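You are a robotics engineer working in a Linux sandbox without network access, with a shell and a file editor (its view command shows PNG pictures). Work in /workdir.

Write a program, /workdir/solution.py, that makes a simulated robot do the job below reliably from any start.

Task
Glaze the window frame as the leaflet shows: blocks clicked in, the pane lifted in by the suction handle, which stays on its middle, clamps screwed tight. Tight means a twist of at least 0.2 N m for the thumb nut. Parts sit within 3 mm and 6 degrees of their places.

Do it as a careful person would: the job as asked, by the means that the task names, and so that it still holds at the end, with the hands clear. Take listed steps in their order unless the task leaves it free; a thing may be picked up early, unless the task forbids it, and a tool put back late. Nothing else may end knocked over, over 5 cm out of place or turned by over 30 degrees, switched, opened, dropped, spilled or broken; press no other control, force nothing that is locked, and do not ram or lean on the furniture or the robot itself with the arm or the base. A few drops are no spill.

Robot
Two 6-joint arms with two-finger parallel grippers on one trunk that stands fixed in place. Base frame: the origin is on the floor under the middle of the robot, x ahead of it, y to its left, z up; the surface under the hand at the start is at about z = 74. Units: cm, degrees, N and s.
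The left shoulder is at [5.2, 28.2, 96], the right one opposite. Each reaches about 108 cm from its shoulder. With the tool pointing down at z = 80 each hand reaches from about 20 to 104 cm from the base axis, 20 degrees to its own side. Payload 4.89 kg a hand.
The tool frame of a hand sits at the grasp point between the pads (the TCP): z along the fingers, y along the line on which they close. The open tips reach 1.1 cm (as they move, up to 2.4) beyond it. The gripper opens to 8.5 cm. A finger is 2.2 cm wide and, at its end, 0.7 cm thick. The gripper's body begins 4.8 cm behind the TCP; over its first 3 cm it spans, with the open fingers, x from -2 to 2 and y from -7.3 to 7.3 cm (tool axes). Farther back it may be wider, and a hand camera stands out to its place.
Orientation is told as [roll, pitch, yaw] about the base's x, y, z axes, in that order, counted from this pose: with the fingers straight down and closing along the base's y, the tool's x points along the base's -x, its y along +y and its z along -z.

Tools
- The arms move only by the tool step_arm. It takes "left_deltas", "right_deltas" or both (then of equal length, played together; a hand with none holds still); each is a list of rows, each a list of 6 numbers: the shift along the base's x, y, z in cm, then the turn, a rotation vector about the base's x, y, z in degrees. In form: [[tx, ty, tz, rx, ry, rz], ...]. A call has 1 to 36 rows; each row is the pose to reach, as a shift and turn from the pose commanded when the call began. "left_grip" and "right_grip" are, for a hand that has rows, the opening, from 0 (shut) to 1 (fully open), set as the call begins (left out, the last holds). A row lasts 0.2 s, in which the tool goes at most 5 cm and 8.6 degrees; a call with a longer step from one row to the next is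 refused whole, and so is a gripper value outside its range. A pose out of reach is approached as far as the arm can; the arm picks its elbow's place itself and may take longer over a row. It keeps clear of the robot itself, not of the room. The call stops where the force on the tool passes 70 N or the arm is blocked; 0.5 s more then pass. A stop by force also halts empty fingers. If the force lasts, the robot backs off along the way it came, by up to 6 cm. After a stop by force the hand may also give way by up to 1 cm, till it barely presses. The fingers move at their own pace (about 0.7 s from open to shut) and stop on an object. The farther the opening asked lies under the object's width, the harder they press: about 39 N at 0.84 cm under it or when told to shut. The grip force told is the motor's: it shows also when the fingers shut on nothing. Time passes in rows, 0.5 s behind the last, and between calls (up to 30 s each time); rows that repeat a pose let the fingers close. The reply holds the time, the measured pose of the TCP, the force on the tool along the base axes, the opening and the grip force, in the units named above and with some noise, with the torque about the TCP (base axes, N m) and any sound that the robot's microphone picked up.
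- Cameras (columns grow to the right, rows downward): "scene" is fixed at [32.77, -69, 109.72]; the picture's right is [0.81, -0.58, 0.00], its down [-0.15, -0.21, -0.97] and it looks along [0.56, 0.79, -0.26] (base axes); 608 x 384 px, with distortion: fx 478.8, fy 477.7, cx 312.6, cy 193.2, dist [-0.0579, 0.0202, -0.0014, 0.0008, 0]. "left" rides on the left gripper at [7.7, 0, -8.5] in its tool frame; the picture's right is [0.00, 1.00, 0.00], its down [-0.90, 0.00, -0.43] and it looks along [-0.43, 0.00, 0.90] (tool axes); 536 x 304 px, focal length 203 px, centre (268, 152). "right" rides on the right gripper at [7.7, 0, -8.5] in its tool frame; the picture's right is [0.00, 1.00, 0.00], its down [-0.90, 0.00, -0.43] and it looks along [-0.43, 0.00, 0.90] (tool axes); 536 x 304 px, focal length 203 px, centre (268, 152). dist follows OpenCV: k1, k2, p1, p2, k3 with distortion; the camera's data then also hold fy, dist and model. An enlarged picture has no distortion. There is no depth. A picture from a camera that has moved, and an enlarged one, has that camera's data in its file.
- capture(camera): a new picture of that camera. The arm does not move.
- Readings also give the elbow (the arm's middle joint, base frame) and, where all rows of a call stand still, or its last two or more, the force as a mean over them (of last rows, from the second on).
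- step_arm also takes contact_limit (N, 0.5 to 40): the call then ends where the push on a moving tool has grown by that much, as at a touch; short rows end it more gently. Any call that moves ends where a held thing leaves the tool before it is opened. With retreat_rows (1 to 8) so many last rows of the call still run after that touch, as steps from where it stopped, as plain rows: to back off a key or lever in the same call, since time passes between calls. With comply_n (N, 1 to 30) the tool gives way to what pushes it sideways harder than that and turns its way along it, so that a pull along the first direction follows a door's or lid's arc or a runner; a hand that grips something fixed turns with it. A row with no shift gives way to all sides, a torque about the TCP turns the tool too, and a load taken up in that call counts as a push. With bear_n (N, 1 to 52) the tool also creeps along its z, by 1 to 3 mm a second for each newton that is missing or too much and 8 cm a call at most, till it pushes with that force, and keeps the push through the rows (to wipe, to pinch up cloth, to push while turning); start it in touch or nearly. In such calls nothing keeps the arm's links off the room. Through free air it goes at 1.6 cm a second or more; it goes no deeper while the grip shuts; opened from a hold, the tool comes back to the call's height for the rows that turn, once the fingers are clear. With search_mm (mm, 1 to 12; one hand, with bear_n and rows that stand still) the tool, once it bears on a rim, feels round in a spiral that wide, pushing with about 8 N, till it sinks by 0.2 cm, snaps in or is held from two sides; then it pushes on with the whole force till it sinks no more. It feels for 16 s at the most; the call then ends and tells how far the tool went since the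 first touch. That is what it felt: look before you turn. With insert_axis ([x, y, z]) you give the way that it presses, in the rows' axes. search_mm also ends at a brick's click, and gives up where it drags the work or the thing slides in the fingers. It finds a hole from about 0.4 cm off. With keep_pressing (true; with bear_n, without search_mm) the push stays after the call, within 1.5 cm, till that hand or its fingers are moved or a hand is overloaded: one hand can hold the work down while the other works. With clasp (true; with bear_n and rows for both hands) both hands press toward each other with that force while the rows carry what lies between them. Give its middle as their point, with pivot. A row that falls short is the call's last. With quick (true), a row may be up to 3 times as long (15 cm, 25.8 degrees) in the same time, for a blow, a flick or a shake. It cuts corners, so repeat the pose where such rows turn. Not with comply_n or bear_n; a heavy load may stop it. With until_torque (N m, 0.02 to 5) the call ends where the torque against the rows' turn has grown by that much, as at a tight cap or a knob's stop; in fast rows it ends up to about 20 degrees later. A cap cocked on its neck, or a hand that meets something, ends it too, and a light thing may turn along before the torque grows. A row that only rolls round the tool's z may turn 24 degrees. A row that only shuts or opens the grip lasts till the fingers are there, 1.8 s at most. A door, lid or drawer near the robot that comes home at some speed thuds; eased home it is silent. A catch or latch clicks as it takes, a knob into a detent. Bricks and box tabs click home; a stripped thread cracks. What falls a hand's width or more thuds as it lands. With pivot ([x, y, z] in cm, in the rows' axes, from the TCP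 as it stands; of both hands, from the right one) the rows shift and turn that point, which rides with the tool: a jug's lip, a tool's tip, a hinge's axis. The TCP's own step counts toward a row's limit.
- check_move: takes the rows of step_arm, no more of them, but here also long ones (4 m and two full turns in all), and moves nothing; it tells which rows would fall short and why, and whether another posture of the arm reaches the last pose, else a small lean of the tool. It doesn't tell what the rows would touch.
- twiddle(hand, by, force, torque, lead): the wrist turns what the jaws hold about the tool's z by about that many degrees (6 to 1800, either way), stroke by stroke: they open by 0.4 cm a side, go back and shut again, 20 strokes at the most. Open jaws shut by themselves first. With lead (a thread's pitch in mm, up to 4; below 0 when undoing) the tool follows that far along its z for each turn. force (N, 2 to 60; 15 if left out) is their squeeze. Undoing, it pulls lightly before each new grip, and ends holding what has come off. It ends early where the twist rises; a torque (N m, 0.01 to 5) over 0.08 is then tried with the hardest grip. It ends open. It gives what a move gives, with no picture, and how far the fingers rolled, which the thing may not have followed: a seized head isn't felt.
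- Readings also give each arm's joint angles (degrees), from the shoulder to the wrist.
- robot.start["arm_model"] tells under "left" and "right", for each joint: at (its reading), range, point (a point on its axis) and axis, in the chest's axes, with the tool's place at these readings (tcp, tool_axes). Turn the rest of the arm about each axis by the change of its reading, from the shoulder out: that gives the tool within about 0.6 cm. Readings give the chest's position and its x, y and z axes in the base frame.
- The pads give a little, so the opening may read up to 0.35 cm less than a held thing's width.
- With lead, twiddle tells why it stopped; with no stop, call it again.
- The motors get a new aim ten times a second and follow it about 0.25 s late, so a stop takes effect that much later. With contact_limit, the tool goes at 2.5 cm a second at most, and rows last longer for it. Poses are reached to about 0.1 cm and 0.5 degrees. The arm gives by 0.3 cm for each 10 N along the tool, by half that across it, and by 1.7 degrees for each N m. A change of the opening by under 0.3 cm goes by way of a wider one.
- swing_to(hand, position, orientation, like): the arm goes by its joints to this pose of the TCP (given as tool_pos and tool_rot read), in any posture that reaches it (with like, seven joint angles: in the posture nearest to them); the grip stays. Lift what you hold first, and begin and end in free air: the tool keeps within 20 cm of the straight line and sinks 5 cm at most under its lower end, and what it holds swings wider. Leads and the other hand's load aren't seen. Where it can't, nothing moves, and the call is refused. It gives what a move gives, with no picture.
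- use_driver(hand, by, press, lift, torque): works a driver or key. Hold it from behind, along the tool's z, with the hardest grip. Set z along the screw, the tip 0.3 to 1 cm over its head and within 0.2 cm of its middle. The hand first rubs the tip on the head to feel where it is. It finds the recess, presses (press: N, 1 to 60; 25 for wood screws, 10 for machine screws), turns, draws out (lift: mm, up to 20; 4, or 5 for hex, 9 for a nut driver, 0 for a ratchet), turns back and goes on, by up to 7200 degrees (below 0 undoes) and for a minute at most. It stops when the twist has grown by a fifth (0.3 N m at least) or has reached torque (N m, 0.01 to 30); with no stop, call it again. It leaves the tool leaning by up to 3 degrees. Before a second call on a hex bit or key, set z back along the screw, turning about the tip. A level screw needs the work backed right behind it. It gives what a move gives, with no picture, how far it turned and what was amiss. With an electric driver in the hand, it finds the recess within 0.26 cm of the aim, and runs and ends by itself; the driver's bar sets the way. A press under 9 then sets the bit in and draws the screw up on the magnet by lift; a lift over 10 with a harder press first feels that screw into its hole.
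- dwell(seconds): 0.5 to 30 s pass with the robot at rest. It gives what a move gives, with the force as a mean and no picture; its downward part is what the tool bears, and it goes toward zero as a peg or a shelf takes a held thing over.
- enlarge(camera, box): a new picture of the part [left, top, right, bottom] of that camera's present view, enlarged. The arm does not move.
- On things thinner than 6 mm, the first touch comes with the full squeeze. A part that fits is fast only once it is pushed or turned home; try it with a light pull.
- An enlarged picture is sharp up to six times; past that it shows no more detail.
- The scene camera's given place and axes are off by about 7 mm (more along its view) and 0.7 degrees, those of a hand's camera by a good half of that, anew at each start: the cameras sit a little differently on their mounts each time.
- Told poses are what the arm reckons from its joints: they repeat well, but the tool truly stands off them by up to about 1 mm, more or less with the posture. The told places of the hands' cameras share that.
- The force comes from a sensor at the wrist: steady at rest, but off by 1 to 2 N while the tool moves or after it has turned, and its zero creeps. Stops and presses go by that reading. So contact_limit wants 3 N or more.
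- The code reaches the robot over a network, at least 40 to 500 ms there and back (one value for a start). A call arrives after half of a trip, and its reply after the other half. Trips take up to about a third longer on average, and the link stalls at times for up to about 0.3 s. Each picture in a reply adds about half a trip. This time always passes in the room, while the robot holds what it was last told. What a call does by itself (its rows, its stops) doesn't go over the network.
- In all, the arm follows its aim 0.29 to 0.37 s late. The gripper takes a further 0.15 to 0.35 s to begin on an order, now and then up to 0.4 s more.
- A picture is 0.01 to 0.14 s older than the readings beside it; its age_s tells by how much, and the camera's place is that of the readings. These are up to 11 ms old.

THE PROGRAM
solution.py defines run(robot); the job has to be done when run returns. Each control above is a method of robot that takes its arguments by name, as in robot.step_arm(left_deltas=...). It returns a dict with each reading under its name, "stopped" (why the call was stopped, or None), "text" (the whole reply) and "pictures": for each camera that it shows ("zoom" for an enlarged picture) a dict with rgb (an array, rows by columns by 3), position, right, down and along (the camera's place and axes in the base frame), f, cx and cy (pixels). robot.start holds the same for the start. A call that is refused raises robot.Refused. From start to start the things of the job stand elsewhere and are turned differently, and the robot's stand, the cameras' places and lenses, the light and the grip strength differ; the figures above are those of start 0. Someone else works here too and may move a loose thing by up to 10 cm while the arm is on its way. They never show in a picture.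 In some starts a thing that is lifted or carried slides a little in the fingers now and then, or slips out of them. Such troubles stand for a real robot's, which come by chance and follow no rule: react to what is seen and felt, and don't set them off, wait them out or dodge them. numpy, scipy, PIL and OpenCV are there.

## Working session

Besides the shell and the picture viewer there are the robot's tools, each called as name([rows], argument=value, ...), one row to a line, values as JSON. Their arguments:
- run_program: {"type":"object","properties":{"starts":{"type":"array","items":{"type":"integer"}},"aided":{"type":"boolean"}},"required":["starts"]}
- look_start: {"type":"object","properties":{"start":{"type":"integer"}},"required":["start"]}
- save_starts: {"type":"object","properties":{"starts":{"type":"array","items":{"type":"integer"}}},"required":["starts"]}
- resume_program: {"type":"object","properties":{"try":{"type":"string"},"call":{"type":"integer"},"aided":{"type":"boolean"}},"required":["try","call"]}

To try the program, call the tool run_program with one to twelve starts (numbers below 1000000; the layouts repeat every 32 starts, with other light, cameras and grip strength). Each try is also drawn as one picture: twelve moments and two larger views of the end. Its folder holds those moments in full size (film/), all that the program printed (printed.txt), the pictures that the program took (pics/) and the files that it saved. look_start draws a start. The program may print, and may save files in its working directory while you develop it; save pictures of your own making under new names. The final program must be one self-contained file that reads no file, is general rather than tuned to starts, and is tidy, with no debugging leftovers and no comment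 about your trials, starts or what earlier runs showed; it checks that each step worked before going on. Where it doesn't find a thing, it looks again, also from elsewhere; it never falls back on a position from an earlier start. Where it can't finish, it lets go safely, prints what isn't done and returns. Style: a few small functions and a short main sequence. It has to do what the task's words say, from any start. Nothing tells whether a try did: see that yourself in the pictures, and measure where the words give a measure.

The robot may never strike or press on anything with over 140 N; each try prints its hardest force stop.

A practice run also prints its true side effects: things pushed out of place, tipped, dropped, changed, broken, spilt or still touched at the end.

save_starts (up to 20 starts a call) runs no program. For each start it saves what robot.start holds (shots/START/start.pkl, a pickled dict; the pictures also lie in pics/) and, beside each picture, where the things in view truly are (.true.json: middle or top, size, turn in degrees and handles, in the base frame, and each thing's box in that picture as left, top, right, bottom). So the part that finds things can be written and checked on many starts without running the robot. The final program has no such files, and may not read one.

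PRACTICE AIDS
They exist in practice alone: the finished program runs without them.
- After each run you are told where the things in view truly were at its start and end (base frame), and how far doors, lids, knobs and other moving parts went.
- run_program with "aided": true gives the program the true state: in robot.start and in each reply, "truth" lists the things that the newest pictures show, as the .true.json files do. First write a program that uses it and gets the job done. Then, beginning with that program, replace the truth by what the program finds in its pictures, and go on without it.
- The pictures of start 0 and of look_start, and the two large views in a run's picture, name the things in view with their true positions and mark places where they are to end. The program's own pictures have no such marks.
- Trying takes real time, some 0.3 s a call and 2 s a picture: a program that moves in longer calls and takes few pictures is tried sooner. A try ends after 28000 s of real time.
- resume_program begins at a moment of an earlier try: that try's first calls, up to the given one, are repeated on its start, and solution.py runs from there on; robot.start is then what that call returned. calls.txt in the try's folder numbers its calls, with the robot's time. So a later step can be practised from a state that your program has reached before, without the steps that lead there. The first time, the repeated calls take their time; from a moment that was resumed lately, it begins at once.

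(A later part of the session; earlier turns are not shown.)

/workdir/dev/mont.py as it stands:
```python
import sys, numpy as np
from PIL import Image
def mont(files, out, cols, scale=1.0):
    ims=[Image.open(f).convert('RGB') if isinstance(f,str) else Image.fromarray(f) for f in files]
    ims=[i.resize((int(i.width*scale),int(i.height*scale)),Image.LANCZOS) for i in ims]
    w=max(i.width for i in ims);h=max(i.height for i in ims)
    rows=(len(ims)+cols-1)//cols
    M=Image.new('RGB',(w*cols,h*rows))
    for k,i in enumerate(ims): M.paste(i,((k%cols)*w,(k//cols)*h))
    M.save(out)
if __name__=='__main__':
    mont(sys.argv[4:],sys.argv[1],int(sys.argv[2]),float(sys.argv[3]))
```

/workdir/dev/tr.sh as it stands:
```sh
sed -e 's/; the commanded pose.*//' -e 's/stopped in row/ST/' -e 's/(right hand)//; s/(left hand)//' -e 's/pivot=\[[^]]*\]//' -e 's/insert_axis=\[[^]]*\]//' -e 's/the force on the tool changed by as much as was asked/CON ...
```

```bash
cd /workdir && ls runs; sh dev/tr.sh 013_start3 | grep -n "PLAN" ; sh dev/tr.sh 013_start3 | awk '/PLAN thumb/{n++} n==1' | cut -c1-200 | head -150
```

```text
002_start0
003_start13
004_start13
005_start13
006_start13
007_start13
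008_start13
009_start13
010_start13
011_start0
011_start1
011_start2
011_start3
011_start5
011_start6
012_start1
012_start2
013_start1
013_start2
013_start3
40:[92s c48 p27] PLAN setting block right [ 83.01 -32.83  74.02] [-42.32 -10.    -0.  ] [91.1   0.47 77.12] [  0.15 -10.     0.  ] True
57:[121s c60 p30] PLAN setting block right [ 80.81 -25.32  74.02] [-65.4  -5.    0. ] [91.12 -8.13 77.12] [ 0.15 -5.    0.  ] True
73:[142s c71 p33] PLAN setting block right [ 85.25 -38.71  74.02] [62.46  0.    0.  ] [79.7   0.44 77.12] [0.15 0.   0.  ] True
89:[164s c82 p36] PLAN setting block right [ 88.38 -34.21  74.02] [60.45  0.    0.  ] [ 79.73 -10.16  77.12] [0.15 0.   0.  ] True
105:[186s c93 p39] PLAN suction handle left [67.71 14.68 74.02] [-98.54   0.     0.  ] [89.6 26.2 78.9] [-90.   0.   0.] True
122:[214s c106 p43] PLAN pane left [89.45 26.83 78.9 ] [90.07 10.    0.  ] [85.41 -4.15 79.12] [90.15 10.    0.  ] True
137:[237s c117 p46] PLAN glass clamp right [ 84.39 -47.72  74.02] [  1.29 -20.     0.  ] [95.1   0.48 79.12] [  0.15 -20.     0.  ] True
154:[270s c129 p49] PLAN glass clamp right [ 85.89 -60.43  74.02] [-58.89 -10.     0.  ] [95.12 -8.12 79.12] [  0.15 -10.     0.  ] True
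170:[300s c140 p52] PLAN glass clamp right [ 99.28 -34.13  74.02] [15.22 -5.    0.  ] [63.82 -5.21 74.02] [-89.85  -5.    -0.  ] False
180:[323s c148 p53] PLAN glass clamp right [63.82 -5.21 74.02] [0.15 0.   0.  ] [75.7   0.42 79.12] [0.15 0.   0.  ] True
196:[349s c159 p56] PLAN glass clamp right [107.15 -36.14  74.02] [ 43.16 -30.    -0.  ] [63.82 -5.21 74.02] [-89.85 -30.     0.  ] False
206:[373s c167 p57] PLAN glass clamp right [63.82 -5.21 74.02] [0.15 0.   0.  ] [ 75.73 -10.18  79.12] [0.15 0.   0.  ] True
222:[396s c178 p60] PLAN thumb nut right [ 69.96 -32.07  74.02] [  3.41 -30.    -0.  ] [95.1   0.48 80.32] [ 75.15 -30.    -0.  ] True
[396s c178 p60] PLAN thumb nut right [ 69.96 -32.07  74.02] [  3.41 -30.    -0.  ] [95.1   0.48 80.32] [ 75.15 -30.    -0.  ] True
[410s c179 p60]   . r [69.49,-31.91,80.63] [0.2,-30.0,3.2] F [-1.1,-1.3,-0.5] T [0.15,-0.19,0.13] w 4.12 0.0 n=11 right_grip=0.48 
[410s c180 p61] identify thumb nut [ 70.12 -32.08  74.02] [14.78  0.    0.  ] 0.95
[410s c180 p61]   TRUTH hover thumb nut est-true [ 0.02 -0.18  0.02] dyaw -0.22 tilt est/true 0.0 0 [70.1,-31.9,74.8]
[414s c181 p61]   . r [69.6,-31.94,77.12] [0.1,-30.0,3.7] F [0.0,-0.1,0.2] T [0.02,0.01,0.0] w 4.12 0.1 contact_limit=8 n=3 
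[416s c182 p61]   . r [69.6,-31.93,77.1] [-0.2,-29.9,3.9] F [0.2,0.4,0.2] T [-0.03,0.03,-0.02] w 2.65 42.1 n=1 right_grip=0.0 
[422s c183 p61]   . r [95.06,0.05,85.47] [0.0,-30.2,75.3] F [-2.0,-3.0,0.2] T [0.42,-0.22,-0.12] w 2.65 41.6 n=25 
[422s c184 p62] load [-0.07 -0.07  0.05  0.05 -0.42 -0.06] 0.96
[422s c184 p62]   TRUTH load thumb nut est-true [-0.05 -0.21  0.11] dyaw 0.28 tilt est/true 0.62 0 [95.2,0.6,83.1]
[424s c185 p62]   . r [95.06,0.14,84.7] [-0.1,-29.7,75.3] F [-1.9,-2.4,0.3] T [0.34,-0.23,-0.13] w 2.65 41.7 n=2 
[428s c186 p62]   . r [95.1,0.13,84.06] [-0.1,-29.6,75.3] F [-2.2,-2.3,1.5] T [0.29,-0.22,-0.13] w 2.65 41.7 bear_n=6 search_mm=4  n=3 went: [0.01,0.01,0.0] | ST 3 : SANK
[428s c186 p62] insert [ 0.08 -0.03  0.68  0.02 -0.02  0.07]
[431s c187 p62]   . r [94.72,0.81,84.0] [0.2,-29.7,-20.8] F [2.8,4.2,-1.0] T [-0.44,0.25,-0.19] w 2.65 41.6  ut=0.24 n=12 
[433s c188 p62]   . r [94.75,0.9,83.97] [0.2,-29.8,-20.8] F [2.3,2.8,-1.2] T [-0.49,0.18,-0.19] w 3.72 0.1 n=1 right_grip=0.44 
[435s c189 p62]   . r [94.94,0.15,83.9] [-0.7,-29.6,75.3] F [-0.2,0.2,-0.5] T [0.0,-0.02,-0.01] w 3.72 0.0 n=7 
[437s c190 p62]   . r [95.05,0.13,83.95] [-0.6,-29.6,75.4] F [0.7,0.1,0.4] T [0.01,-0.02,-0.01] w 2.6 41.9 n=1 right_grip=0.0 
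[440s c191 p62]   . r [94.72,0.83,83.92] [-0.4,-29.7,-20.5] F [7.2,4.2,-0.4] T [-0.52,0.31,-0.18] w 2.6 41.7  ut=0.24 n=12 
[443s c192 p62]   . r [94.72,0.84,83.92] [-0.7,-29.8,-20.4] F [2.5,3.2,-0.7] T [-0.5,0.23,-0.22] w 3.79 0.0 n=1 right_grip=0.44 
[445s c193 p62]   . r [94.96,0.21,83.92] [0.3,-29.0,74.9] F [0.1,-0.3,-0.1] T [0.05,0.02,0.0] w 3.79 0.1 n=6 
[447s c194 p62]   . r [95.09,0.12,83.95] [0.2,-29.5,74.9] F [5.6,0.0,0.4] T [-0.11,0.01,0.0] w 2.56 41.6 n=1 right_grip=0.0 
[450s c195 p62]   . r [94.72,0.81,83.91] [0.2,-29.6,-20.8] F [8.3,2.3,-0.2] T [-0.47,0.23,-0.15] w 2.56 41.7  ut=0.24 n=12 
[452s c196 p62]   . r [94.72,0.8,83.91] [0.1,-29.5,-20.9] F [2.3,2.7,-1.4] T [-0.45,0.16,-0.18] w 3.77 0.0 n=1 right_grip=0.44 
[454s c197 p62]   . r [94.89,0.3,83.83] [0.2,-29.3,74.8] F [-0.7,-0.4,-1.0] T [0.11,-0.09,-0.05] w 3.77 0.0 n=7 
[456s c198 p62]   . r [95.11,0.23,83.96] [0.0,-29.4,74.8] F [8.2,0.2,0.0] T [-0.02,0.04,-0.06] w 2.6 41.9 n=1 right_grip=0.0 
[460s c199 p62]   . r [94.81,0.79,83.9] [-0.1,-29.4,-20.6] F [7.3,1.9,-0.7] T [-0.52,0.22,-0.18] w 2.6 41.9  ut=0.24 n=12 
[462s c200 p62]   . r [94.81,0.78,83.9] [-0.1,-29.4,-20.7] F [2.8,3.3,-0.7] T [-0.51,0.26,-0.23] w 3.77 0.1 n=1 right_grip=0.44 
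[464s c201 p62]   . r [94.85,0.31,83.88] [0.0,-29.7,74.9] F [0.2,0.9,0.4] T [-0.14,0.06,0.02] w 3.77 0.1 n=6 
[466s c202 p62]   . r [95.07,0.16,83.93] [-0.3,-29.8,75.0] F [9.1,-0.5,0.4] T [-0.06,-0.1,-0.03] w 2.65 41.6 n=1 right_grip=0.0 
[470s c203 p62]   . r [94.74,0.79,83.87] [0.0,-30.0,-21.0] F [11.6,3.1,1.4] T [-0.5,0.13,-0.16] w 2.65 41.6  ut=0.24 n=12 
[472s c204 p62]   . r [94.74,0.79,83.87] [0.0,-30.1,-21.1] F [2.3,3.6,-1.0] T [-0.56,0.17,-0.23] w 3.79 0.1 n=1 right_grip=0.44 
[474s c205 p62]   . r [94.75,0.38,83.75] [0.0,-29.1,75.4] F [-0.2,0.5,0.0] T [-0.04,-0.02,-0.01] w 3.79 0.0 n=7 
[476s c206 p62]   . r [95.06,0.17,83.83] [-0.4,-29.2,75.5] F [11.0,-1.6,-0.1] T [-0.08,-0.09,-0.04] w 2.6 41.7 n=1 right_grip=0.0 
[479s c207 p62]   . r [94.77,0.81,83.78] [-0.2,-29.2,-20.6] F [12.4,0.5,-1.0] T [-0.7,0.12,-0.1] w 2.6 41.9  ut=0.24 n=12 
[481s c208 p62]   . r [94.77,0.8,83.78] [-0.2,-29.2,-20.7] F [2.2,2.6,-0.8] T [-0.43,0.18,-0.17] w 3.79 0.1 n=1 right_grip=0.44 
[484s c209 p62]   . r [94.77,0.41,83.76] [0.1,-29.5,75.4] F [-0.1,-0.3,-0.5] T [0.06,-0.02,0.0] w 3.79 0.0 n=6 
[485s c210 p62]   . r [95.1,0.25,83.83] [-0.4,-29.6,75.5] F [10.6,-0.7,-0.5] T [0.06,-0.2,-0.07] w 2.56 41.5 n=1 right_grip=0.0 
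[489s c211 p62]   . r [94.84,0.78,83.78] [-0.1,-29.8,-20.5] F [12.5,0.4,-0.8] T [-0.59,0.04,-0.19] w 2.56 41.5  ut=0.24 n=12 
[491s c212 p62]   . r [94.84,0.77,83.78] [-0.2,-29.8,-20.5] F [2.2,2.6,-0.9] T [-0.43,0.16,-0.18] w 3.77 0.1 n=1 right_grip=0.44 
[493s c213 p62]   . r [94.61,0.38,83.74] [0.1,-29.1,74.9] F [0.2,-0.1,0.3] T [-0.01,0.03,0.02] w 3.77 0.0 n=6 
[495s c214 p62]   . r [95.06,0.18,83.81] [-0.7,-29.2,75.1] F [19.7,0.4,0.1] T [0.01,-0.33,-0.05] w 2.56 41.8 n=1 right_grip=0.0 
[498s c215 p62]   . r [94.76,0.81,83.81] [0.2,-30.0,-20.9] F [18.0,1.3,0.3] T [-0.67,0.12,-0.17] w 2.56 41.7  ut=0.24 n=12 
[500s c216 p62]   . r [94.76,0.8,83.81] [0.3,-30.1,-21.1] F [2.9,2.6,-0.6] T [-0.43,0.27,-0.2] w 3.77 0.1 n=1 right_grip=0.44 
[502s c217 p62]   . r [94.61,0.43,83.69] [-0.4,-28.8,75.4] F [0.4,-0.7,0.6] T [0.05,0.04,0.03] w 3.77 0.2 n=7 
[504s c218 p62]   . r [95.02,0.11,83.77] [-1.0,-28.8,75.4] F [14.8,-4.7,0.4] T [-0.14,-0.11,-0.08] w 2.56 41.8 n=1 right_grip=0.0 
[508s c219 p62]   . r [94.7,0.86,83.75] [-0.7,-29.2,-20.8] F [14.5,-2.4,0.1] T [-0.7,0.03,-0.14] w 2.56 42.1  ut=0.24 n=12 
[510s c220 p62]   . r [94.71,0.86,83.75] [-0.9,-29.1,-20.7] F [2.4,2.9,-0.4] T [-0.46,0.25,-0.2] w 3.77 0.1 n=1 right_grip=0.44 
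[513s c221 p62]   . r [94.61,0.58,83.63] [0.5,-29.2,75.1] F [3.0,-0.8,-0.6] T [0.01,0.02,0.03] w 3.79 1.3 n=6 
[514s c222 p62]   . r [95.09,0.3,83.74] [-0.4,-29.2,75.4] F [17.7,-3.4,-0.2] T [-0.08,-0.38,-0.1] w 2.65 41.3 n=1 right_grip=0.0 
[518s c223 p62]   . r [94.86,0.75,83.68] [0.3,-30.0,-20.5] F [17.3,0.9,-0.7] T [-0.79,0.05,-0.16] w 2.65 41.7  ut=0.24 n=12 
[520s c224 p62]   . r [94.86,0.75,83.68] [0.2,-30.0,-20.5] F [2.2,2.8,-1.2] T [-0.45,0.16,-0.18] w 3.72 0.1 n=1 right_grip=0.44 
[522s c225 p62]   . r [94.58,0.51,83.62] [0.2,-28.8,75.1] F [3.7,-2.1,-0.3] T [-0.07,0.01,0.0] w 3.77 2.0 n=6 
[524s c226 p62]   . r [95.06,0.21,83.7] [-0.5,-29.0,75.4] F [21.1,-4.5,0.4] T [-0.1,-0.32,-0.05] w 2.65 41.5 n=1 right_grip=0.0 
[527s c227 p62]   . r [94.79,0.78,83.68] [-0.2,-29.4,-20.7] F [19.4,-3.2,-1.0] T [-0.67,-0.11,-0.11] w 2.65 41.0  ut=0.24 n=12 
[530s c228 p62]   . r [94.79,0.78,83.69] [-0.2,-29.4,-20.5] F [1.9,2.1,-1.1] T [-0.38,0.13,-0.14] w 3.72 0.1 n=1 right_grip=0.44 
[532s c229 p62]   . r [94.57,0.54,83.6] [0.4,-29.0,74.9] F [3.5,-2.5,-1.7] T [0.03,-0.1,-0.05] w 3.77 2.2 n=6 
[534s c230 p62]   . r [95.1,0.3,83.67] [-0.6,-29.3,74.9] F [20.2,-2.9,-0.5] T [-0.02,-0.27,-0.09] w 2.6 42.0 n=1 right_grip=0.0 
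[538s c231 p62]   . r [94.88,0.74,83.64] [0.5,-29.8,-21.1] F [21.0,-1.3,-0.3] T [-0.6,-0.17,-0.22] w 2.56 41.8  ut=0.24 n=12 
[540s c232 p62]   . r [94.88,0.75,83.64] [0.3,-29.8,-20.7] F [2.5,2.9,-0.2] T [-0.44,0.27,-0.2] w 3.77 0.1 n=1 right_grip=0.44 
[542s c233 p62]   . r [94.49,0.42,83.59] [-0.1,-28.6,74.8] F [4.2,-2.1,0.1] T [-0.12,-0.04,-0.05] w 3.79 2.1 n=6 
[544s c234 p62]   . r [95.04,0.22,83.7] [-1.0,-28.8,75.2] F [28.1,-2.0,0.6] T [-0.13,-0.27,-0.08] w 2.56 41.8 n=1 right_grip=0.0 
[547s c235 p62]   . r [94.8,0.8,83.66] [-0.2,-29.3,-21.0] F [19.2,-2.6,-0.6] T [-0.78,-0.18,-0.17] w 2.56 41.7  ut=0.24 n=12 
[549s c236 p62]   . r [94.81,0.8,83.66] [-0.3,-29.2,-20.7] F [1.9,3.5,-1.2] T [-0.54,0.13,-0.23] w 3.77 0.0 n=1 right_grip=0.44 
[552s c237 p62]   . r [94.51,0.52,83.57] [0.2,-29.0,74.6] F [3.9,-2.5,-1.1] T [0.01,-0.13,-0.07] w 3.79 2.3 n=6 
[553s c238 p62]   . r [95.1,0.28,83.68] [-0.9,-29.3,75.2] F [23.6,-3.0,0.1] T [-0.1,-0.21,-0.11] w 2.56 42.1 n=1 right_grip=0.0 
[557s c239 p62]   . r [94.82,0.76,83.61] [0.3,-29.9,-21.4] F [24.4,-0.4,0.6] T [-0.54,-0.14,-0.15] w 2.56 42.2  ut=0.24 n=12 
[559s c240 p62]   . r [94.82,0.76,83.61] [0.3,-29.9,-21.3] F [2.4,2.8,-0.7] T [-0.45,0.2,-0.19] w 3.77 0.1 n=1 right_grip=0.44 
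[562s c241 p62]   . r [94.48,0.41,83.51] [-0.2,-28.7,75.2] F [4.7,-1.3,-1.2] T [-0.09,-0.15,-0.09] w 3.79 2.2 n=7 
[563s c242 p62]   . r [95.03,0.21,83.62] [-1.1,-29.0,75.6] F [29.4,-0.3,-0.5] T [0.01,-0.36,-0.14] w 2.56 41.9 n=1 right_grip=0.0 
[567s c243 p62]   . r [94.76,0.82,83.57] [-0.1,-29.5,-20.9] F [17.9,-3.5,-0.4] T [-0.61,-0.22,-0.16] w 2.56 41.7  ut=0.24 n=12 
[570s c244 p62]   . r [94.76,0.82,83.57] [-0.3,-29.5,-20.5] F [2.1,2.7,-1.2] T [-0.45,0.14,-0.16] w 3.77 0.0 n=1 right_grip=0.44 
[572s c245 p62]   . r [94.51,0.46,83.53] [0.2,-28.9,74.7] F [3.9,-2.1,-1.3] T [-0.06,-0.11,-0.06] w 3.79 2.5 n=6 
[574s c246 p62]   . r [95.07,0.21,83.62] [-0.8,-29.2,75.3] F [27.6,-1.2,0.3] T [-0.04,-0.1,-0.13] w 2.56 41.5 n=1 right_grip=0.0 
[577s c247 p62]   . r [94.77,0.8,83.54] [-0.1,-29.7,-21.0] F [21.4,-3.6,0.2] T [-0.64,-0.23,-0.18] w 2.56 41.6  ut=0.24 n=12 
[579s c248 p62]   . r [94.78,0.8,83.54] [-0.2,-29.7,-20.7] F [3.0,3.0,-0.7] T [-0.49,0.29,-0.22] w 3.77 0.0 n=1 right_grip=0.44 
[582s c249 p62]   . r [94.51,0.46,83.53] [0.3,-28.7,74.9] F [3.8,-2.4,-1.7] T [-0.06,-0.02,-0.04] w 3.79 1.9 n=6 
[584s c250 p62]   . r [95.07,0.23,83.61] [-0.9,-29.0,75.2] F [29.5,-0.7,0.0] T [-0.02,-0.33,-0.08] w 2.56 41.4 n=1 right_grip=0.0 
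[587s c251 p62]   . r [94.78,0.77,83.57] [0.2,-29.7,-21.0] F [24.8,-0.2,0.3] T [-0.71,-0.11,-0.15] w 2.56 41.8  ut=0.24 n=12 
[590s c252 p62]   . r [94.78,0.78,83.57] [0.2,-29.8,-20.8] F [2.7,3.2,-0.9] T [-0.5,0.25,-0.22] w 3.77 0.1 n=1 right_grip=0.44 
[592s c253 p62]   . r [94.5,0.48,83.46] [-0.1,-28.3,74.7] F [3.6,-3.4,-1.3] T [-0.02,-0.05,-0.05] w 3.79 1.8 n=7 
[594s c254 p62]   . r [95.06,0.25,83.53] [-1.1,-28.5,75.2] F [24.6,-3.9,-0.3] T [-0.06,-0.53,-0.12] w 2.56 41.7 n=1 right_grip=0.0 
[598s c255 p62]   . r [94.81,0.78,83.49] [-0.2,-29.2,-20.9] F [24.4,0.0,-0.1] T [-0.71,-0.28,-0.16] w 2.56 41.4  ut=0.24 n=12 
[600s c256 p62]   . r [94.81,0.78,83.48] [-0.2,-29.2,-20.7] F [2.2,3.6,-0.7] T [-0.54,0.19,-0.24] w 3.77 0.0 n=1 right_grip=0.44 
[602s c257 p62]   . r [94.49,0.49,83.45] [-0.3,-29.1,75.0] F [4.8,-2.6,-1.2] T [-0.04,-0.1,-0.07] w 3.79 2.4 n=6 
[604s c258 p62]   . r [95.07,0.25,83.54] [-0.8,-29.3,74.8] F [25.4,-2.0,0.1] T [-0.17,-0.39,-0.11] w 2.56 42.0 n=1 right_grip=0.0 
[607s c259 p62]   . r [94.81,0.79,83.51] [0.1,-29.7,-21.1] F [24.6,-0.4,1.0] T [-0.71,-0.15,-0.14] w 2.56 41.6  ut=0.24 n=12 
[609s c260 p62]   . r [94.82,0.79,83.51] [0.0,-29.7,-20.9] F [2.4,2.8,-0.7] T [-0.44,0.23,-0.19] w 3.77 0.1 n=1 right_grip=0.44 
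[612s c261 p62]   . r [94.47,0.43,83.38] [-0.3,-28.9,75.0] F [3.7,-4.0,-0.5] T [-0.05,-0.03,-0.04] w 3.79 2.4 n=7 
[614s c262 p62]   . r [95.05,0.19,83.48] [-1.4,-29.1,75.5] F [26.8,-4.7,0.3] T [-0.06,-0.61,-0.15] w 2.56 41.9 n=1 right_grip=0.0 
[617s c263 p62]   . r [94.76,0.81,83.42] [-0.3,-29.8,-20.8] F [27.3,-2.0,-0.3] T [-0.77,-0.06,-0.16] w 2.56 42.0  ut=0.24 n=12 
[620s c264 p62]   . r [94.76,0.81,83.42] [-0.3,-29.8,-20.6] F [2.8,2.9,-1.0] T [-0.46,0.24,-0.21] w 3.77 0.1 n=1 right_grip=0.44 
[622s c265 p62]   . r [94.49,0.44,83.4] [-0.2,-28.7,74.9] F [4.7,-3.5,-1.4] T [-0.08,-0.07,-0.04] w 3.79 2.2 n=6 
[624s c266 p62]   . r [95.04,0.12,83.49] [-0.8,-28.8,75.1] F [28.0,-4.2,-0.5] T [-0.1,-0.44,-0.13] w 2.56 42.1 n=1 right_grip=0.0 
[627s c267 p62]   . r [94.69,0.84,83.44] [-0.2,-29.5,-21.1] F [23.7,-3.9,-0.6] T [-0.86,-0.2,-0.2] w 2.56 42.0  ut=0.24 n=12 
[629s c268 p62]   . r [94.7,0.83,83.44] [-0.1,-29.5,-21.0] F [2.0,3.5,-0.3] T [-0.51,0.19,-0.21] w 3.77 0.0 n=1 right_grip=0.44 
[632s c269 p62]   . r [94.54,0.5,83.38] [0.0,-28.8,75.0] F [5.7,-2.5,-1.4] T [-0.1,-0.04,-0.03] w 3.84 2.4 n=7 
[634s c270 p62]   . r [95.05,0.29,83.46] [-1.3,-29.0,75.6] F [25.2,-3.5,0.3] T [-0.14,-0.05,-0.03] w 2.65 41.4 n=1 right_grip=0.0 
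[637s c271 p62]   . r [94.81,0.77,83.42] [0.0,-29.6,-20.9] F [24.6,-3.6,-0.7] T [-0.73,-0.03,-0.15] w 2.65 41.8  ut=0.24 n=12 
[639s c272 p62]   . r [94.81,0.76,83.42] [0.0,-29.6,-20.8] F [2.5,2.9,-0.6] T [-0.46,0.26,-0.21] w 3.72 0.0 n=1 right_grip=0.44 
[642s c273 p62]   . r [94.56,0.57,83.31] [0.0,-28.8,75.0] F [4.6,-3.0,-1.6] T [0.04,-0.09,-0.05] w 3.77 2.2 n=7 
[643s c274 p62]   . r [95.1,0.35,83.38] [-1.3,-28.7,75.6] F [23.2,-2.2,-0.5] T [-0.08,-0.48,-0.12] w 2.6 42.1 n=1 right_grip=0.0 
[647s c275 p62]   . r [94.83,0.76,83.32] [0.2,-29.7,-21.0] F [23.1,0.7,-0.6] T [-0.76,-0.15,-0.19] w 2.56 41.7  ut=0.24 n=12 
[649s c276 p62]   . r [94.83,0.76,83.32] [0.2,-29.7,-21.0] F [2.6,3.2,-1.1] T [-0.51,0.2,-0.23] w 3.77 0.2 n=1 right_grip=0.44 
[652s c277 p62]   . r [94.51,0.49,83.33] [-0.1,-28.6,75.0] F [3.5,-2.6,0.0] T [-0.05,-0.08,-0.06] w 3.79 2.3 n=7 
[654s c278 p62]   . r [95.07,0.23,83.41] [-1.2,-28.8,75.4] F [25.5,-3.1,-0.6] T [-0.05,-0.37,-0.11] w 2.56 41.9 n=1 right_grip=0.0 
[657s c279 p62]   . r [94.8,0.8,83.37] [-0.3,-29.4,-20.7] F [24.6,-2.0,-0.6] T [-0.71,0.02,-0.15] w 2.56 41.7  ut=0.24 n=12 
[659s c280 p62]   . r [94.8,0.79,83.37] [-0.3,-29.4,-20.5] F [2.3,2.7,-0.7] T [-0.44,0.2,-0.19] w 3.77 0.0 n=1 right_grip=0.44 
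[662s c281 p62]   . r [94.5,0.46,83.31] [0.0,-28.9,74.7] F [5.3,-2.5,-1.1] T [-0.11,-0.09,-0.09] w 3.84 3.4 n=6 
[663s c282 p62]   . r [95.05,0.24,83.42] [-1.0,-29.1,75.2] F [22.0,-5.5,0.1] T [-0.09,-0.54,-0.09] w 2.56 41.1 n=1 right_grip=0.0 
[667s c283 p62]   . r [94.79,0.79,83.37] [-0.3,-29.5,-20.9] F [25.3,-0.9,-1.2] T [-0.86,-0.01,-0.18] w 2.56 42.2  ut=0.24 n=12 
[669s c284 p62]   . r [94.8,0.79,83.37] [-0.4,-29.5,-20.7] F [2.8,3.4,-0.5] T [-0.51,0.27,-0.24] w 3.77 0.0 n=1 right_grip=0.44 
[671s c285 p62]   . r [94.51,0.45,83.34] [0.1,-28.8,75.0] F [6.3,-2.6,-2.0] T [-0.02,-0.04,-0.02] w 3.84 3.8 n=6 
[673s c286 p62]   . r [95.07,0.23,83.46] [-0.8,-29.0,75.0] F [24.0,-5.1,0.0] T [-0.15,-0.4,-0.09] w 2.56 41.8 n=1 right_grip=0.0 
[676s c287 p62]   . r [94.81,0.8,83.4] [-0.1,-29.6,-20.9] F [28.9,-1.6,-0.8] T [-0.82,-0.06,-0.16] w 2.56 41.4  ut=0.24 n=12 
[679s c288 p62]   . r [94.81,0.79,83.4] [-0.1,-29.6,-20.7] F [2.4,2.2,-1.3] T [-0.39,0.18,-0.15] w 3.77 0.1 n=1 right_grip=0.44 
[681s c289 p62]   . r [94.47,0.42,83.34] [0.2,-28.7,74.9] F [5.0,-4.3,-1.9] T [0.01,-0.08,-0.05] w 3.84 3.1 n=6 
[683s c290 p62]   . r [95.04,0.16,83.42] [-1.0,-28.9,75.3] F [26.3,-4.4,-0.1] T [-0.02,-0.08,-0.09] w 2.56 41.7 n=1 right_grip=0.0 
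[686s c291 p62]   . r [94.71,0.79,83.35] [0.3,-29.6,-21.1] F [28.2,-1.4,0.0] T [-0.82,-0.04,-0.12] w 2.56 42.2  ut=0.24 n=12 
[689s c292 p62]   . r [94.71,0.79,83.34] [0.3,-29.6,-20.9] F [2.6,3.1,-0.3] T [-0.48,0.27,-0.21] w 3.77 0.0 n=1 right_grip=0.44 
[691s c293 p62]   . r [94.52,0.57,83.44] [-0.3,-28.9,75.0] F [3.2,-3.9,-0.8] T [-0.03,-0.1,-0.06] w 3.79 2.7 n=7 
[693s c294 p62]   . r [95.05,0.3,83.53] [-1.3,-29.1,75.4] F [27.6,-2.7,-0.1] T [0.02,-0.48,-0.09] w 2.56 41.1 n=1 right_grip=0.0 
[696s c295 p62]   . r [94.85,0.77,83.47] [-0.3,-29.7,-21.1] F [25.3,-1.3,-0.1] T [-0.74,0.0,-0.19] w 2.56 41.3  ut=0.24 n=12 
[698s c296 p62]   . r [94.85,0.77,83.47] [-0.2,-29.7,-21.0] F [2.5,2.9,-0.2] T [-0.44,0.26,-0.19] w 3.77 0.0 n=1 right_grip=0.44 
[701s c297 p62]   . r [94.49,0.51,83.3] [-0.2,-28.6,75.3] F [4.2,-3.3,-0.8] T [-0.1,-0.03,-0.04] w 3.79 2.1 n=7 
[702s c298 p62]   . r [95.08,0.29,83.39] [-1.2,-28.8,75.5] F [25.1,-4.2,0.7] T [-0.07,-0.25,-0.07] w 2.56 41.9 n=1 right_grip=0.0 
[706s c299 p62]   . r [94.82,0.77,83.35] [-0.1,-29.6,-20.7] F [26.4,-1.0,-0.8] T [-0.72,-0.17,-0.14] w 2.56 41.5  ut=0.24 n=12 
[708s c300 p62]   . r [94.82,0.77,83.36] [-0.2,-29.6,-20.5] F [2.8,2.7,-0.5] T [-0.44,0.27,-0.19] w 3.77 0.1 n=1 right_grip=0.44 
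[710s c301 p62]   . r [94.48,0.48,83.3] [0.0,-28.6,74.8] F [6.2,-3.4,-1.5] T [0.0,-0.07,-0.05] w 3.84 2.9 n=6 
[712s c302 p62]   . r [95.07,0.25,83.39] [-1.2,-28.8,75.3] F [25.7,-4.9,0.2] T [-0.1,-0.55,-0.1] w 2.56 41.8 n=1 right_grip=0.0 
[716s c303 p62]   . r [94.78,0.8,83.35] [-0.2,-29.4,-20.8] F [22.9,-1.7,-1.1] T [-0.76,-0.15,-0.19] w 2.56 42.2  ut=0.24 n=12 
[718s c304 p62]   . r [94.79,0.8,83.35] [-0.3,-29.4,-20.5] F [2.5,2.9,-0.8] T [-0.46,0.22,-0.19] w 3.77 0.1 n=1 right_grip=0.44 
[720s c305 p62]   . r [94.47,0.43,83.35] [0.2,-28.7,74.7] F [5.7,-3.7,-1.4] T [-0.08,-0.16,-0.09] w 3.84 3.2 n=6 
[722s c306 p62]   . r [95.04,0.17,83.43] [-0.5,-28.9,75.0] F [28.4,-1.8,-0.2] T [-0.03,-0.11,-0.11] w 2.56 41.7 n=1 right_grip=0.0 
[725s c307 p62]   . r [94.73,0.79,83.38] [0.0,-29.8,-21.3] F [24.7,-3.9,1.4] T [-0.7,-0.19,-0.17] w 2.56 41.2  ut=0.24 n=12 
[728s c308 p62]   . r [94.73,0.79,83.38] [0.0,-29.8,-21.0] F [2.2,2.8,-0.1] T [-0.43,0.22,-0.2] w 3.77 0.0 n=1 right_grip=0.44 
[730s c309 p62]   . r [94.51,0.55,83.38] [0.2,-28.7,74.5] F [4.3,-3.9,-1.3] T [-0.03,-0.08,-0.04] w 3.79 2.6 n=7 
[732s c310 p62]   . r [95.08,0.28,83.47] [-1.1,-28.9,75.2] F [29.9,-2.1,0.2] T [-0.02,-0.39,-0.1] w 2.56 41.7 n=1 right_grip=0.0 
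[735s c311 p62]   . r [94.83,0.77,83.44] [-0.1,-29.6,-21.0] F [27.2,-1.0,-0.3] T [-0.78,-0.04,-0.18] w 2.56 42.3  ut=0.24 n=12 
[737s c312 p62]   . r [94.86,0.77,83.52] [-0.1,-29.6,-20.8] F [2.5,3.2,-0.4] T [-0.5,0.25,-0.23] w 3.77 0.0 n=1 right_grip=0.44 
[740s c313 p62]   . r [94.53,0.52,83.24] [0.1,-28.6,74.9] F [5.4,-3.1,-1.4] T [-0.04,0.0,-0.03] w 3.79 3.0 n=7 
[742s c314 p62]   . r [95.08,0.31,83.31] [-0.9,-28.9,75.3] F [28.4,-1.5,0.4] T [-0.08,-0.51,-0.07] w 2.6 41.8 n=1 right_grip=0.0 
[745s c315 p62]   . r [94.78,0.8,83.23] [0.4,-29.5,-21.2] F [20.6,-1.6,-0.2] T [-0.68,-0.22,-0.18] w 2.56 41.5  ut=0.24 n=12 
[748s c316 p62]   . r [94.78,0.8,83.23] [0.2,-29.6,-21.1] F [2.4,2.7,-0.8] T [-0.44,0.22,-0.19] w 3.77 0.0 n=1 right_grip=0.44 
[750s c317 p62]   . r [94.51,0.46,83.35] [0.0,-28.3,75.0] F [3.1,-2.9,-0.6] T [-0.05,-0.05,-0.06] w 3.79 1.7 n=7 
[752s c318 p62]   . r [95.05,0.22,83.42] [-1.0,-28.5,75.5] F [23.0,-4.4,-0.2] T [0.01,-0.23,-0.11] w 2.56 41.6 n=1 right_grip=0.0 
[755s c319 p62]   . r [94.78,0.8,83.39] [0.1,-29.3,-20.8] F [24.2,-1.8,-0.5] T [-0.72,0.0,-0.17] w 2.56 41.7  ut=0.24 n=12 
[757s c320 p62]   . r [94.78,0.79,83.38] [0.1,-29.4,-20.6] F [2.4,3.1,-0.4] T [-0.46,0.22,-0.21] w 3.77 0.0 n=1 right_grip=0.44 
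[760s c321 p62]   . r [94.47,0.47,83.34] [-0.2,-28.8,75.1] F [4.9,-1.7,-1.1] T [-0.16,-0.06,-0.05] w 3.79 2.6 n=6 
[761s c322 p62]   . r [95.06,0.24,83.39] [-1.2,-28.9,75.2] F [26.0,-3.8,0.4] T [-0.07,-0.48,-0.09] w 2.56 41.9 n=1 right_grip=0.0 
[763s c323 p62]   . r [95.06,0.21,84.35] [-0.9,-28.1,74.8] F [9.3,-1.6,1.5] T [-0.14,-0.02,-0.05] w 2.56 42.1 n=26 stops so far: 1,the hardest at 70 N | ST 4 : the force on the tool passed its limit a
[764s c324 p62]   . r [94.8,-0.07,87.83] [-1.0,-27.9,74.1] F [0.6,0.2,-0.9] T [0.01,0.07,0.05] w 0.0 31.9 n=25 stops so far: 1,the hardest at 70 N | ST 5 : the held thing left the tool
```

```bash
cd /workdir && grep -h -o "the commanded pose.*" runs/01[23]*/trace.txt | sed 's/[0-9.-]\+/N/g' | sort | uniq -c; grep -h -o "stopped in row.*" runs/01[123]*/trace.txt | sed 's/[0-9.-]\+/N/g' | sort | uniq -c; sh dev/tr.sh 013_start2 | grep -n -E "PLAN|identify glass" | head -40; cat runs/013_start2/printed.txt | head -30
```

```text
     45 the commanded pose is now the measured one
     22 the commanded pose now lies on the row's line, as far along as the tool got
      4 stopped in row N (left hand): it sank and bears again, or is held from two sides; the commanded pose is now the measured one
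     15 stopped in row N (left hand): the force on the tool changed by as much as was asked; the commanded pose now lies on the row's line, as far along as the tool got
      2 stopped in row N (left hand): the torque grew by the amount asked; the commanded pose is now the measured one
     30 stopped in row N (right hand): it sank and bears again, or is held from two sides; the commanded pose is now the measured one
      7 stopped in row N (right hand): the force on the tool changed by as much as was asked; the commanded pose now lies on the row's line, as far along as the tool got
      1 stopped in row N (right hand): the force on the tool passed its limit at N N (the readings are from after the stop); the commanded pose is now the measured one
      1 stopped in row N (right hand): the held thing left the tool; the commanded pose is now the measured one
      7 stopped in row N (right hand): the torque grew by the amount asked; the commanded pose is now the measured one
28:[68s c35 p17] identify glass clamp [ 89.23 -33.4   74.03] [143.18   0.     0.  ] 0.98
34:[79s c42 p23] identify glass clamp [ 93.93 -22.26  74.03] [129.84   0.     0.  ] 1.0
35:[79s c43 p24] identify glass clamp [104.86 -31.2   74.03] [-16.72   0.     0.  ] 0.94
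42:[102s c53 p29] identify glass clamp [105.82 -14.35  74.03] [-146.24    0.      0.  ] 1.0
43:[102s c53 p29] PLAN setting block left [ 67.51 -19.95  74.03] [30.31 -5.    0.  ] [91.21  5.68 77.13] [-0.05 -5.    0.  ] True
60:[133s c65 p32] PLAN setting block right [ 77.51 -28.24  74.03] [-11.28 -10.     0.  ] [91.2  -2.92 77.13] [ -0.05 -10.     0.  ] True
77:[162s c77 p35] PLAN setting block right [ 86.94 -22.19  74.03] [-41.37   0.     0.  ] [79.81  5.69 77.13] [-0.05  0.    0.  ] True
93:[183s c88 p38] PLAN setting block right [ 80.63 -21.62  74.03] [88.67  0.    0.  ] [79.8  -4.91 77.13] [-0.05  0.    0.  ] True
109:[203s c99 p41] PLAN suction handle left [68.6  17.83 74.03] [62.83  0.    0.  ] [90.  32.2 78.9] [90.  0.  0.] True
126:[231s c112 p45] PLAN pane left [89.51 32.   78.9 ] [89.72  0.    0.  ] [85.51  1.09 79.13] [89.95  0.    0.  ] True
141:[251s c123 p48] PLAN glass clamp right [104.86 -31.2   74.03] [-16.72 -30.    -0.  ] [95.21  5.68 79.13] [ -0.05 -30.     0.  ] True
144:[263s c126 p49] identify glass clamp [104.88 -31.29  74.03] [-16.83   0.     0.  ] 0.99
158:[287s c135 p51] PLAN glass clamp right [ 89.23 -33.4   74.03] [-36.82  15.     0.  ] [95.2  -2.92 79.13] [179.95  15.     0.  ] True
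160:[292s c137 p52] identify glass clamp [ 89.24 -33.4   74.03] [143.08   0.     0.  ] 1.0
174:[317s c146 p54] PLAN glass clamp right [ 93.93 -22.26  74.03] [-50.16   0.     0.  ] [75.81  5.7  79.13] [-0.05  0.    0.  ] True
176:[323s c148 p55] identify glass clamp [ 93.87 -22.26  74.03] [129.47   0.     0.  ] 1.0
190:[346s c157 p57] PLAN glass clamp right [105.82 -14.35  74.03] [ 33.76 -45.     0.  ] [63.92  0.11 74.03] [ -0.05 -45.     0.  ] False
205:[384s c178 p68] identify glass clamp [105.81 -14.31  74.03] [-146.26    0.      0.  ] 1.0
206:[384s c178 p68] PLAN glass clamp right [105.81 -14.31  74.03] [ 33.74 -45.     0.  ] [63.92  0.11 74.03] [ -0.05 -45.     0.  ] False
221:[425s c199 p79] identify glass clamp [105.81 -14.34  74.03] [-146.27    0.      0.  ] 1.0
222:[425s c199 p79] PLAN glass clamp right [105.81 -14.34  74.03] [ 33.73 -45.     0.  ] [63.92  0.11 74.03] [ -0.05 -45.     0.  ] False
237:[465s c220 p90] identify glass clamp [105.81 -14.33  74.03] [-146.27    0.      0.  ] 1.0
238:[465s c220 p90] PLAN glass clamp right [105.81 -14.33  74.03] [ 33.73 -45.     0.  ] [63.92  0.11 74.03] [ -0.05 -45.     0.  ] False
253:[506s c241 p101] identify glass clamp [105.82 -14.32  74.03] [-146.26    0.      0.  ] 1.0
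254:[506s c241 p101] PLAN glass clamp right [105.82 -14.32  74.03] [ 33.74 -45.     0.  ] [63.92  0.11 74.03] [ -0.05 -45.     0.  ] False
269:[546s c262 p112] identify glass clamp [105.83 -14.35  74.03] [-146.16    0.      0.  ] 1.0
270:[546s c262 p112] PLAN glass clamp right [105.83 -14.35  74.03] [ 33.84 -45.     0.  ] [63.92  0.11 74.03] [ -0.05 -45.     0.  ] False
285:[584s c283 p123] identify glass clamp [105.85 -14.33  74.03] [-146.12    0.      0.  ] 1.0
286:[584s c283 p123] PLAN glass clamp right [105.85 -14.33  74.03] [ 33.88 -45.    -0.  ] [63.92  0.11 74.03] [ -0.05 -45.     0.  ] False
301:[623s c304 p134] identify glass clamp [105.79 -14.32  74.03] [-146.24    0.      0.  ] 1.0
302:[623s c304 p134] PLAN glass clamp right [105.79 -14.32  74.03] [ 33.76 -45.     0.  ] [63.92  0.11 74.03] [ -0.05 -45.     0.  ] False
317:[661s c325 p145] identify glass clamp [105.85 -14.32  74.03] [-146.23    0.      0.  ] 1.0
318:[661s c325 p145] PLAN glass clamp right [105.85 -14.32  74.03] [ 33.77 -45.    -0.  ] [63.92  0.11 74.03] [ -0.05 -45.     0.  ] False
333:[699s c346 p156] identify glass clamp [105.81 -14.32  74.03] [-146.07    0.      0.  ] 1.0
334:[699s c346 p156] PLAN glass clamp right [105.81 -14.32  74.03] [ 33.93 -45.     0.  ] [63.92  0.11 74.03] [ -0.05 -45.     0.  ] False
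349:[737s c367 p167] identify glass clamp [105.79 -14.32  74.03] [-146.29    0.      0.  ] 1.0
Beginning this step anew: the glass clamp is not where it was
Beginning this step anew: the glass clamp is not where it was
Beginning this step anew: the glass clamp is not where it was
Beginning this step anew: the glass clamp is not where it was
Beginning this step anew: the glass clamp is not where it was
Beginning this step anew: the glass clamp is not where it was
Beginning this step anew: the glass clamp is not where it was
Beginning this step anew: the glass clamp is not where it was
Beginning this step anew: the glass clamp is not where it was
Beginning this step anew: the glass clamp is not where it was
Stopped: a glass clamp could not be fitted. Not fitted: glass clamp, thumb nut, thumb nut, thumb nut, thumb nut.
clock 746.3 calls 370 pics 167 cpu 56
```

```bash
cd /workdir && cat dev/ld.py dev/pv.py dev/ed.py; python3 dev/pv.py 013_start2 2 58 68 69; sh dev/tr.sh 013_start2 | sed -n 190,196p
```

```text
import sys;sys.path.insert(0,'.')
import pickle,time,glob,json
from sol import *
from mont import mont
np.set_printoptions(precision=3,suppress=True,linewidth=200,legacy='1.25')
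def back(v):
    if isinstance(v,dict) and v.get('view'):
        o=View.__new__(View);o.__dict__.update(v);o.rgb=o.rgb.astype(np.float32);return o
    if isinstance(v,list): return [back(x) for x in v]
    return v
def load(run):
    return {k:back(v) for k,v in pickle.load(open(f'runs/{run}/data.pkl','rb')).items()}
def u8(v): return v.rgb.astype(np.uint8)
def show(v,T,model,reach,c=None,half=None,size=400,gam=.6):
    if c is None: c=v.project(at(T))
    if half is None: half=150
    k=size/2/half;im=cv2.warpAffine(v.rgb,np.array([[k,0,size/2-k*c[0]],[0,k,size/2-k*c[1]]]),(size,size),flags=cv2.INTER_CUBIC)
    im=(255*(np.clip(im,0,255)/255.)**gam).astype(np.uint8)
    P=list(model(v,T))[0]
    for p in (v.project(placed(T,P))-c)*k+size/2: cv2.circle(im,tuple(p.round().astype(int)),1,(0,255,0),-1)
    for p in (match_edges(v,T,model,reach)[2]-c)*k+size/2: cv2.circle(im,tuple(p.round().astype(int)),1,(255,0,0),-1)
    return im
def truths(s):
    th={}
    for c in ('scene','left','right'):
        for t in json.load(open(f'shots/{s}/pics/000_{c}.true.json'))['things']:
            th[(t['name'],tuple(t['centre']))]=t
    return list(th.values())
def views(run):
    f=open(f'runs/{run}/views.pkl','rb');V=[None]
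    while True:
        try: V.append(back(pickle.load(f)))
        except EOFError: return V
from ld import *
V=views(sys.argv[1]);ids=[]
for a in sys.argv[3:]:
    ids+=list(range(int(a.split('-')[0]),int(a.split('-')[-1])+1))
ims=[cv2.putText(u8(V[i]).copy(),str(i),(5,25),0,.9,(255,255,0),2) for i in ids]
c=int(sys.argv[2]);mont(ims,'tmp/m.png',c,min(1,3/c))
def sub(f,*pairs):
    s=open(f).read()
    for a,b in pairs:
        assert s.count(a)==1,(f,a,s.count(a))
        s=s.replace(a,b)
    open(f,'w').write(s)
def between(f,a,b,new):
    s=open(f).read();i=s.index(a);j=s.index(b,i);open(f,'w').write(s[:i]+new+s[j:])
A,B,C,D,E,F=['/workdir/src/'+n+'.py' for n in('a_geometry','b_seeing','c_moving','d_bench','e_planning','f_handling')]
[346s c157 p57] PLAN glass clamp right [105.82 -14.35  74.03] [ 33.76 -45.     0.  ] [63.92  0.11 74.03] [ -0.05 -45.     0.  ] False
[350s c158 p57]   . r [106.14,-14.25,80.2] [-0.3,-45.0,34.0] F [1.8,0.0,0.1] T [0.0,0.24,0.09] w 3.71 0.0 n=15 right_grip=0.44 
[352s c160 p58]   . r [106.14,-14.28,80.2] [-0.3,-45.0,34.0] F [1.6,0.5,-0.1] T [-0.03,0.2,0.03] w 4.82 0.0 n=1 right_grip=0.57 
[354s c161 p58]   . r [106.04,-14.21,83.63] [-0.3,-45.0,34.0] F [2.3,-0.2,-0.8] T [0.08,0.21,0.12] w 4.82 0.1 n=2 
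[358s c162 p58]   . r [73.5,-24.99,103.89] [0.2,-0.2,-0.3] F [1.2,0.1,-1.1] T [-0.02,0.18,-0.02] w 0.0 18.5 n=18 right_grip=0.0 
[358s c164 p60] identify thumb nut [ 67.85 -15.23  74.03] [33.63  0.    0.  ] 0.88
[358s c165 p61] identify thumb nut [ 74.83 -23.14  74.03] [39.95  0.    0.  ] 0.8
```

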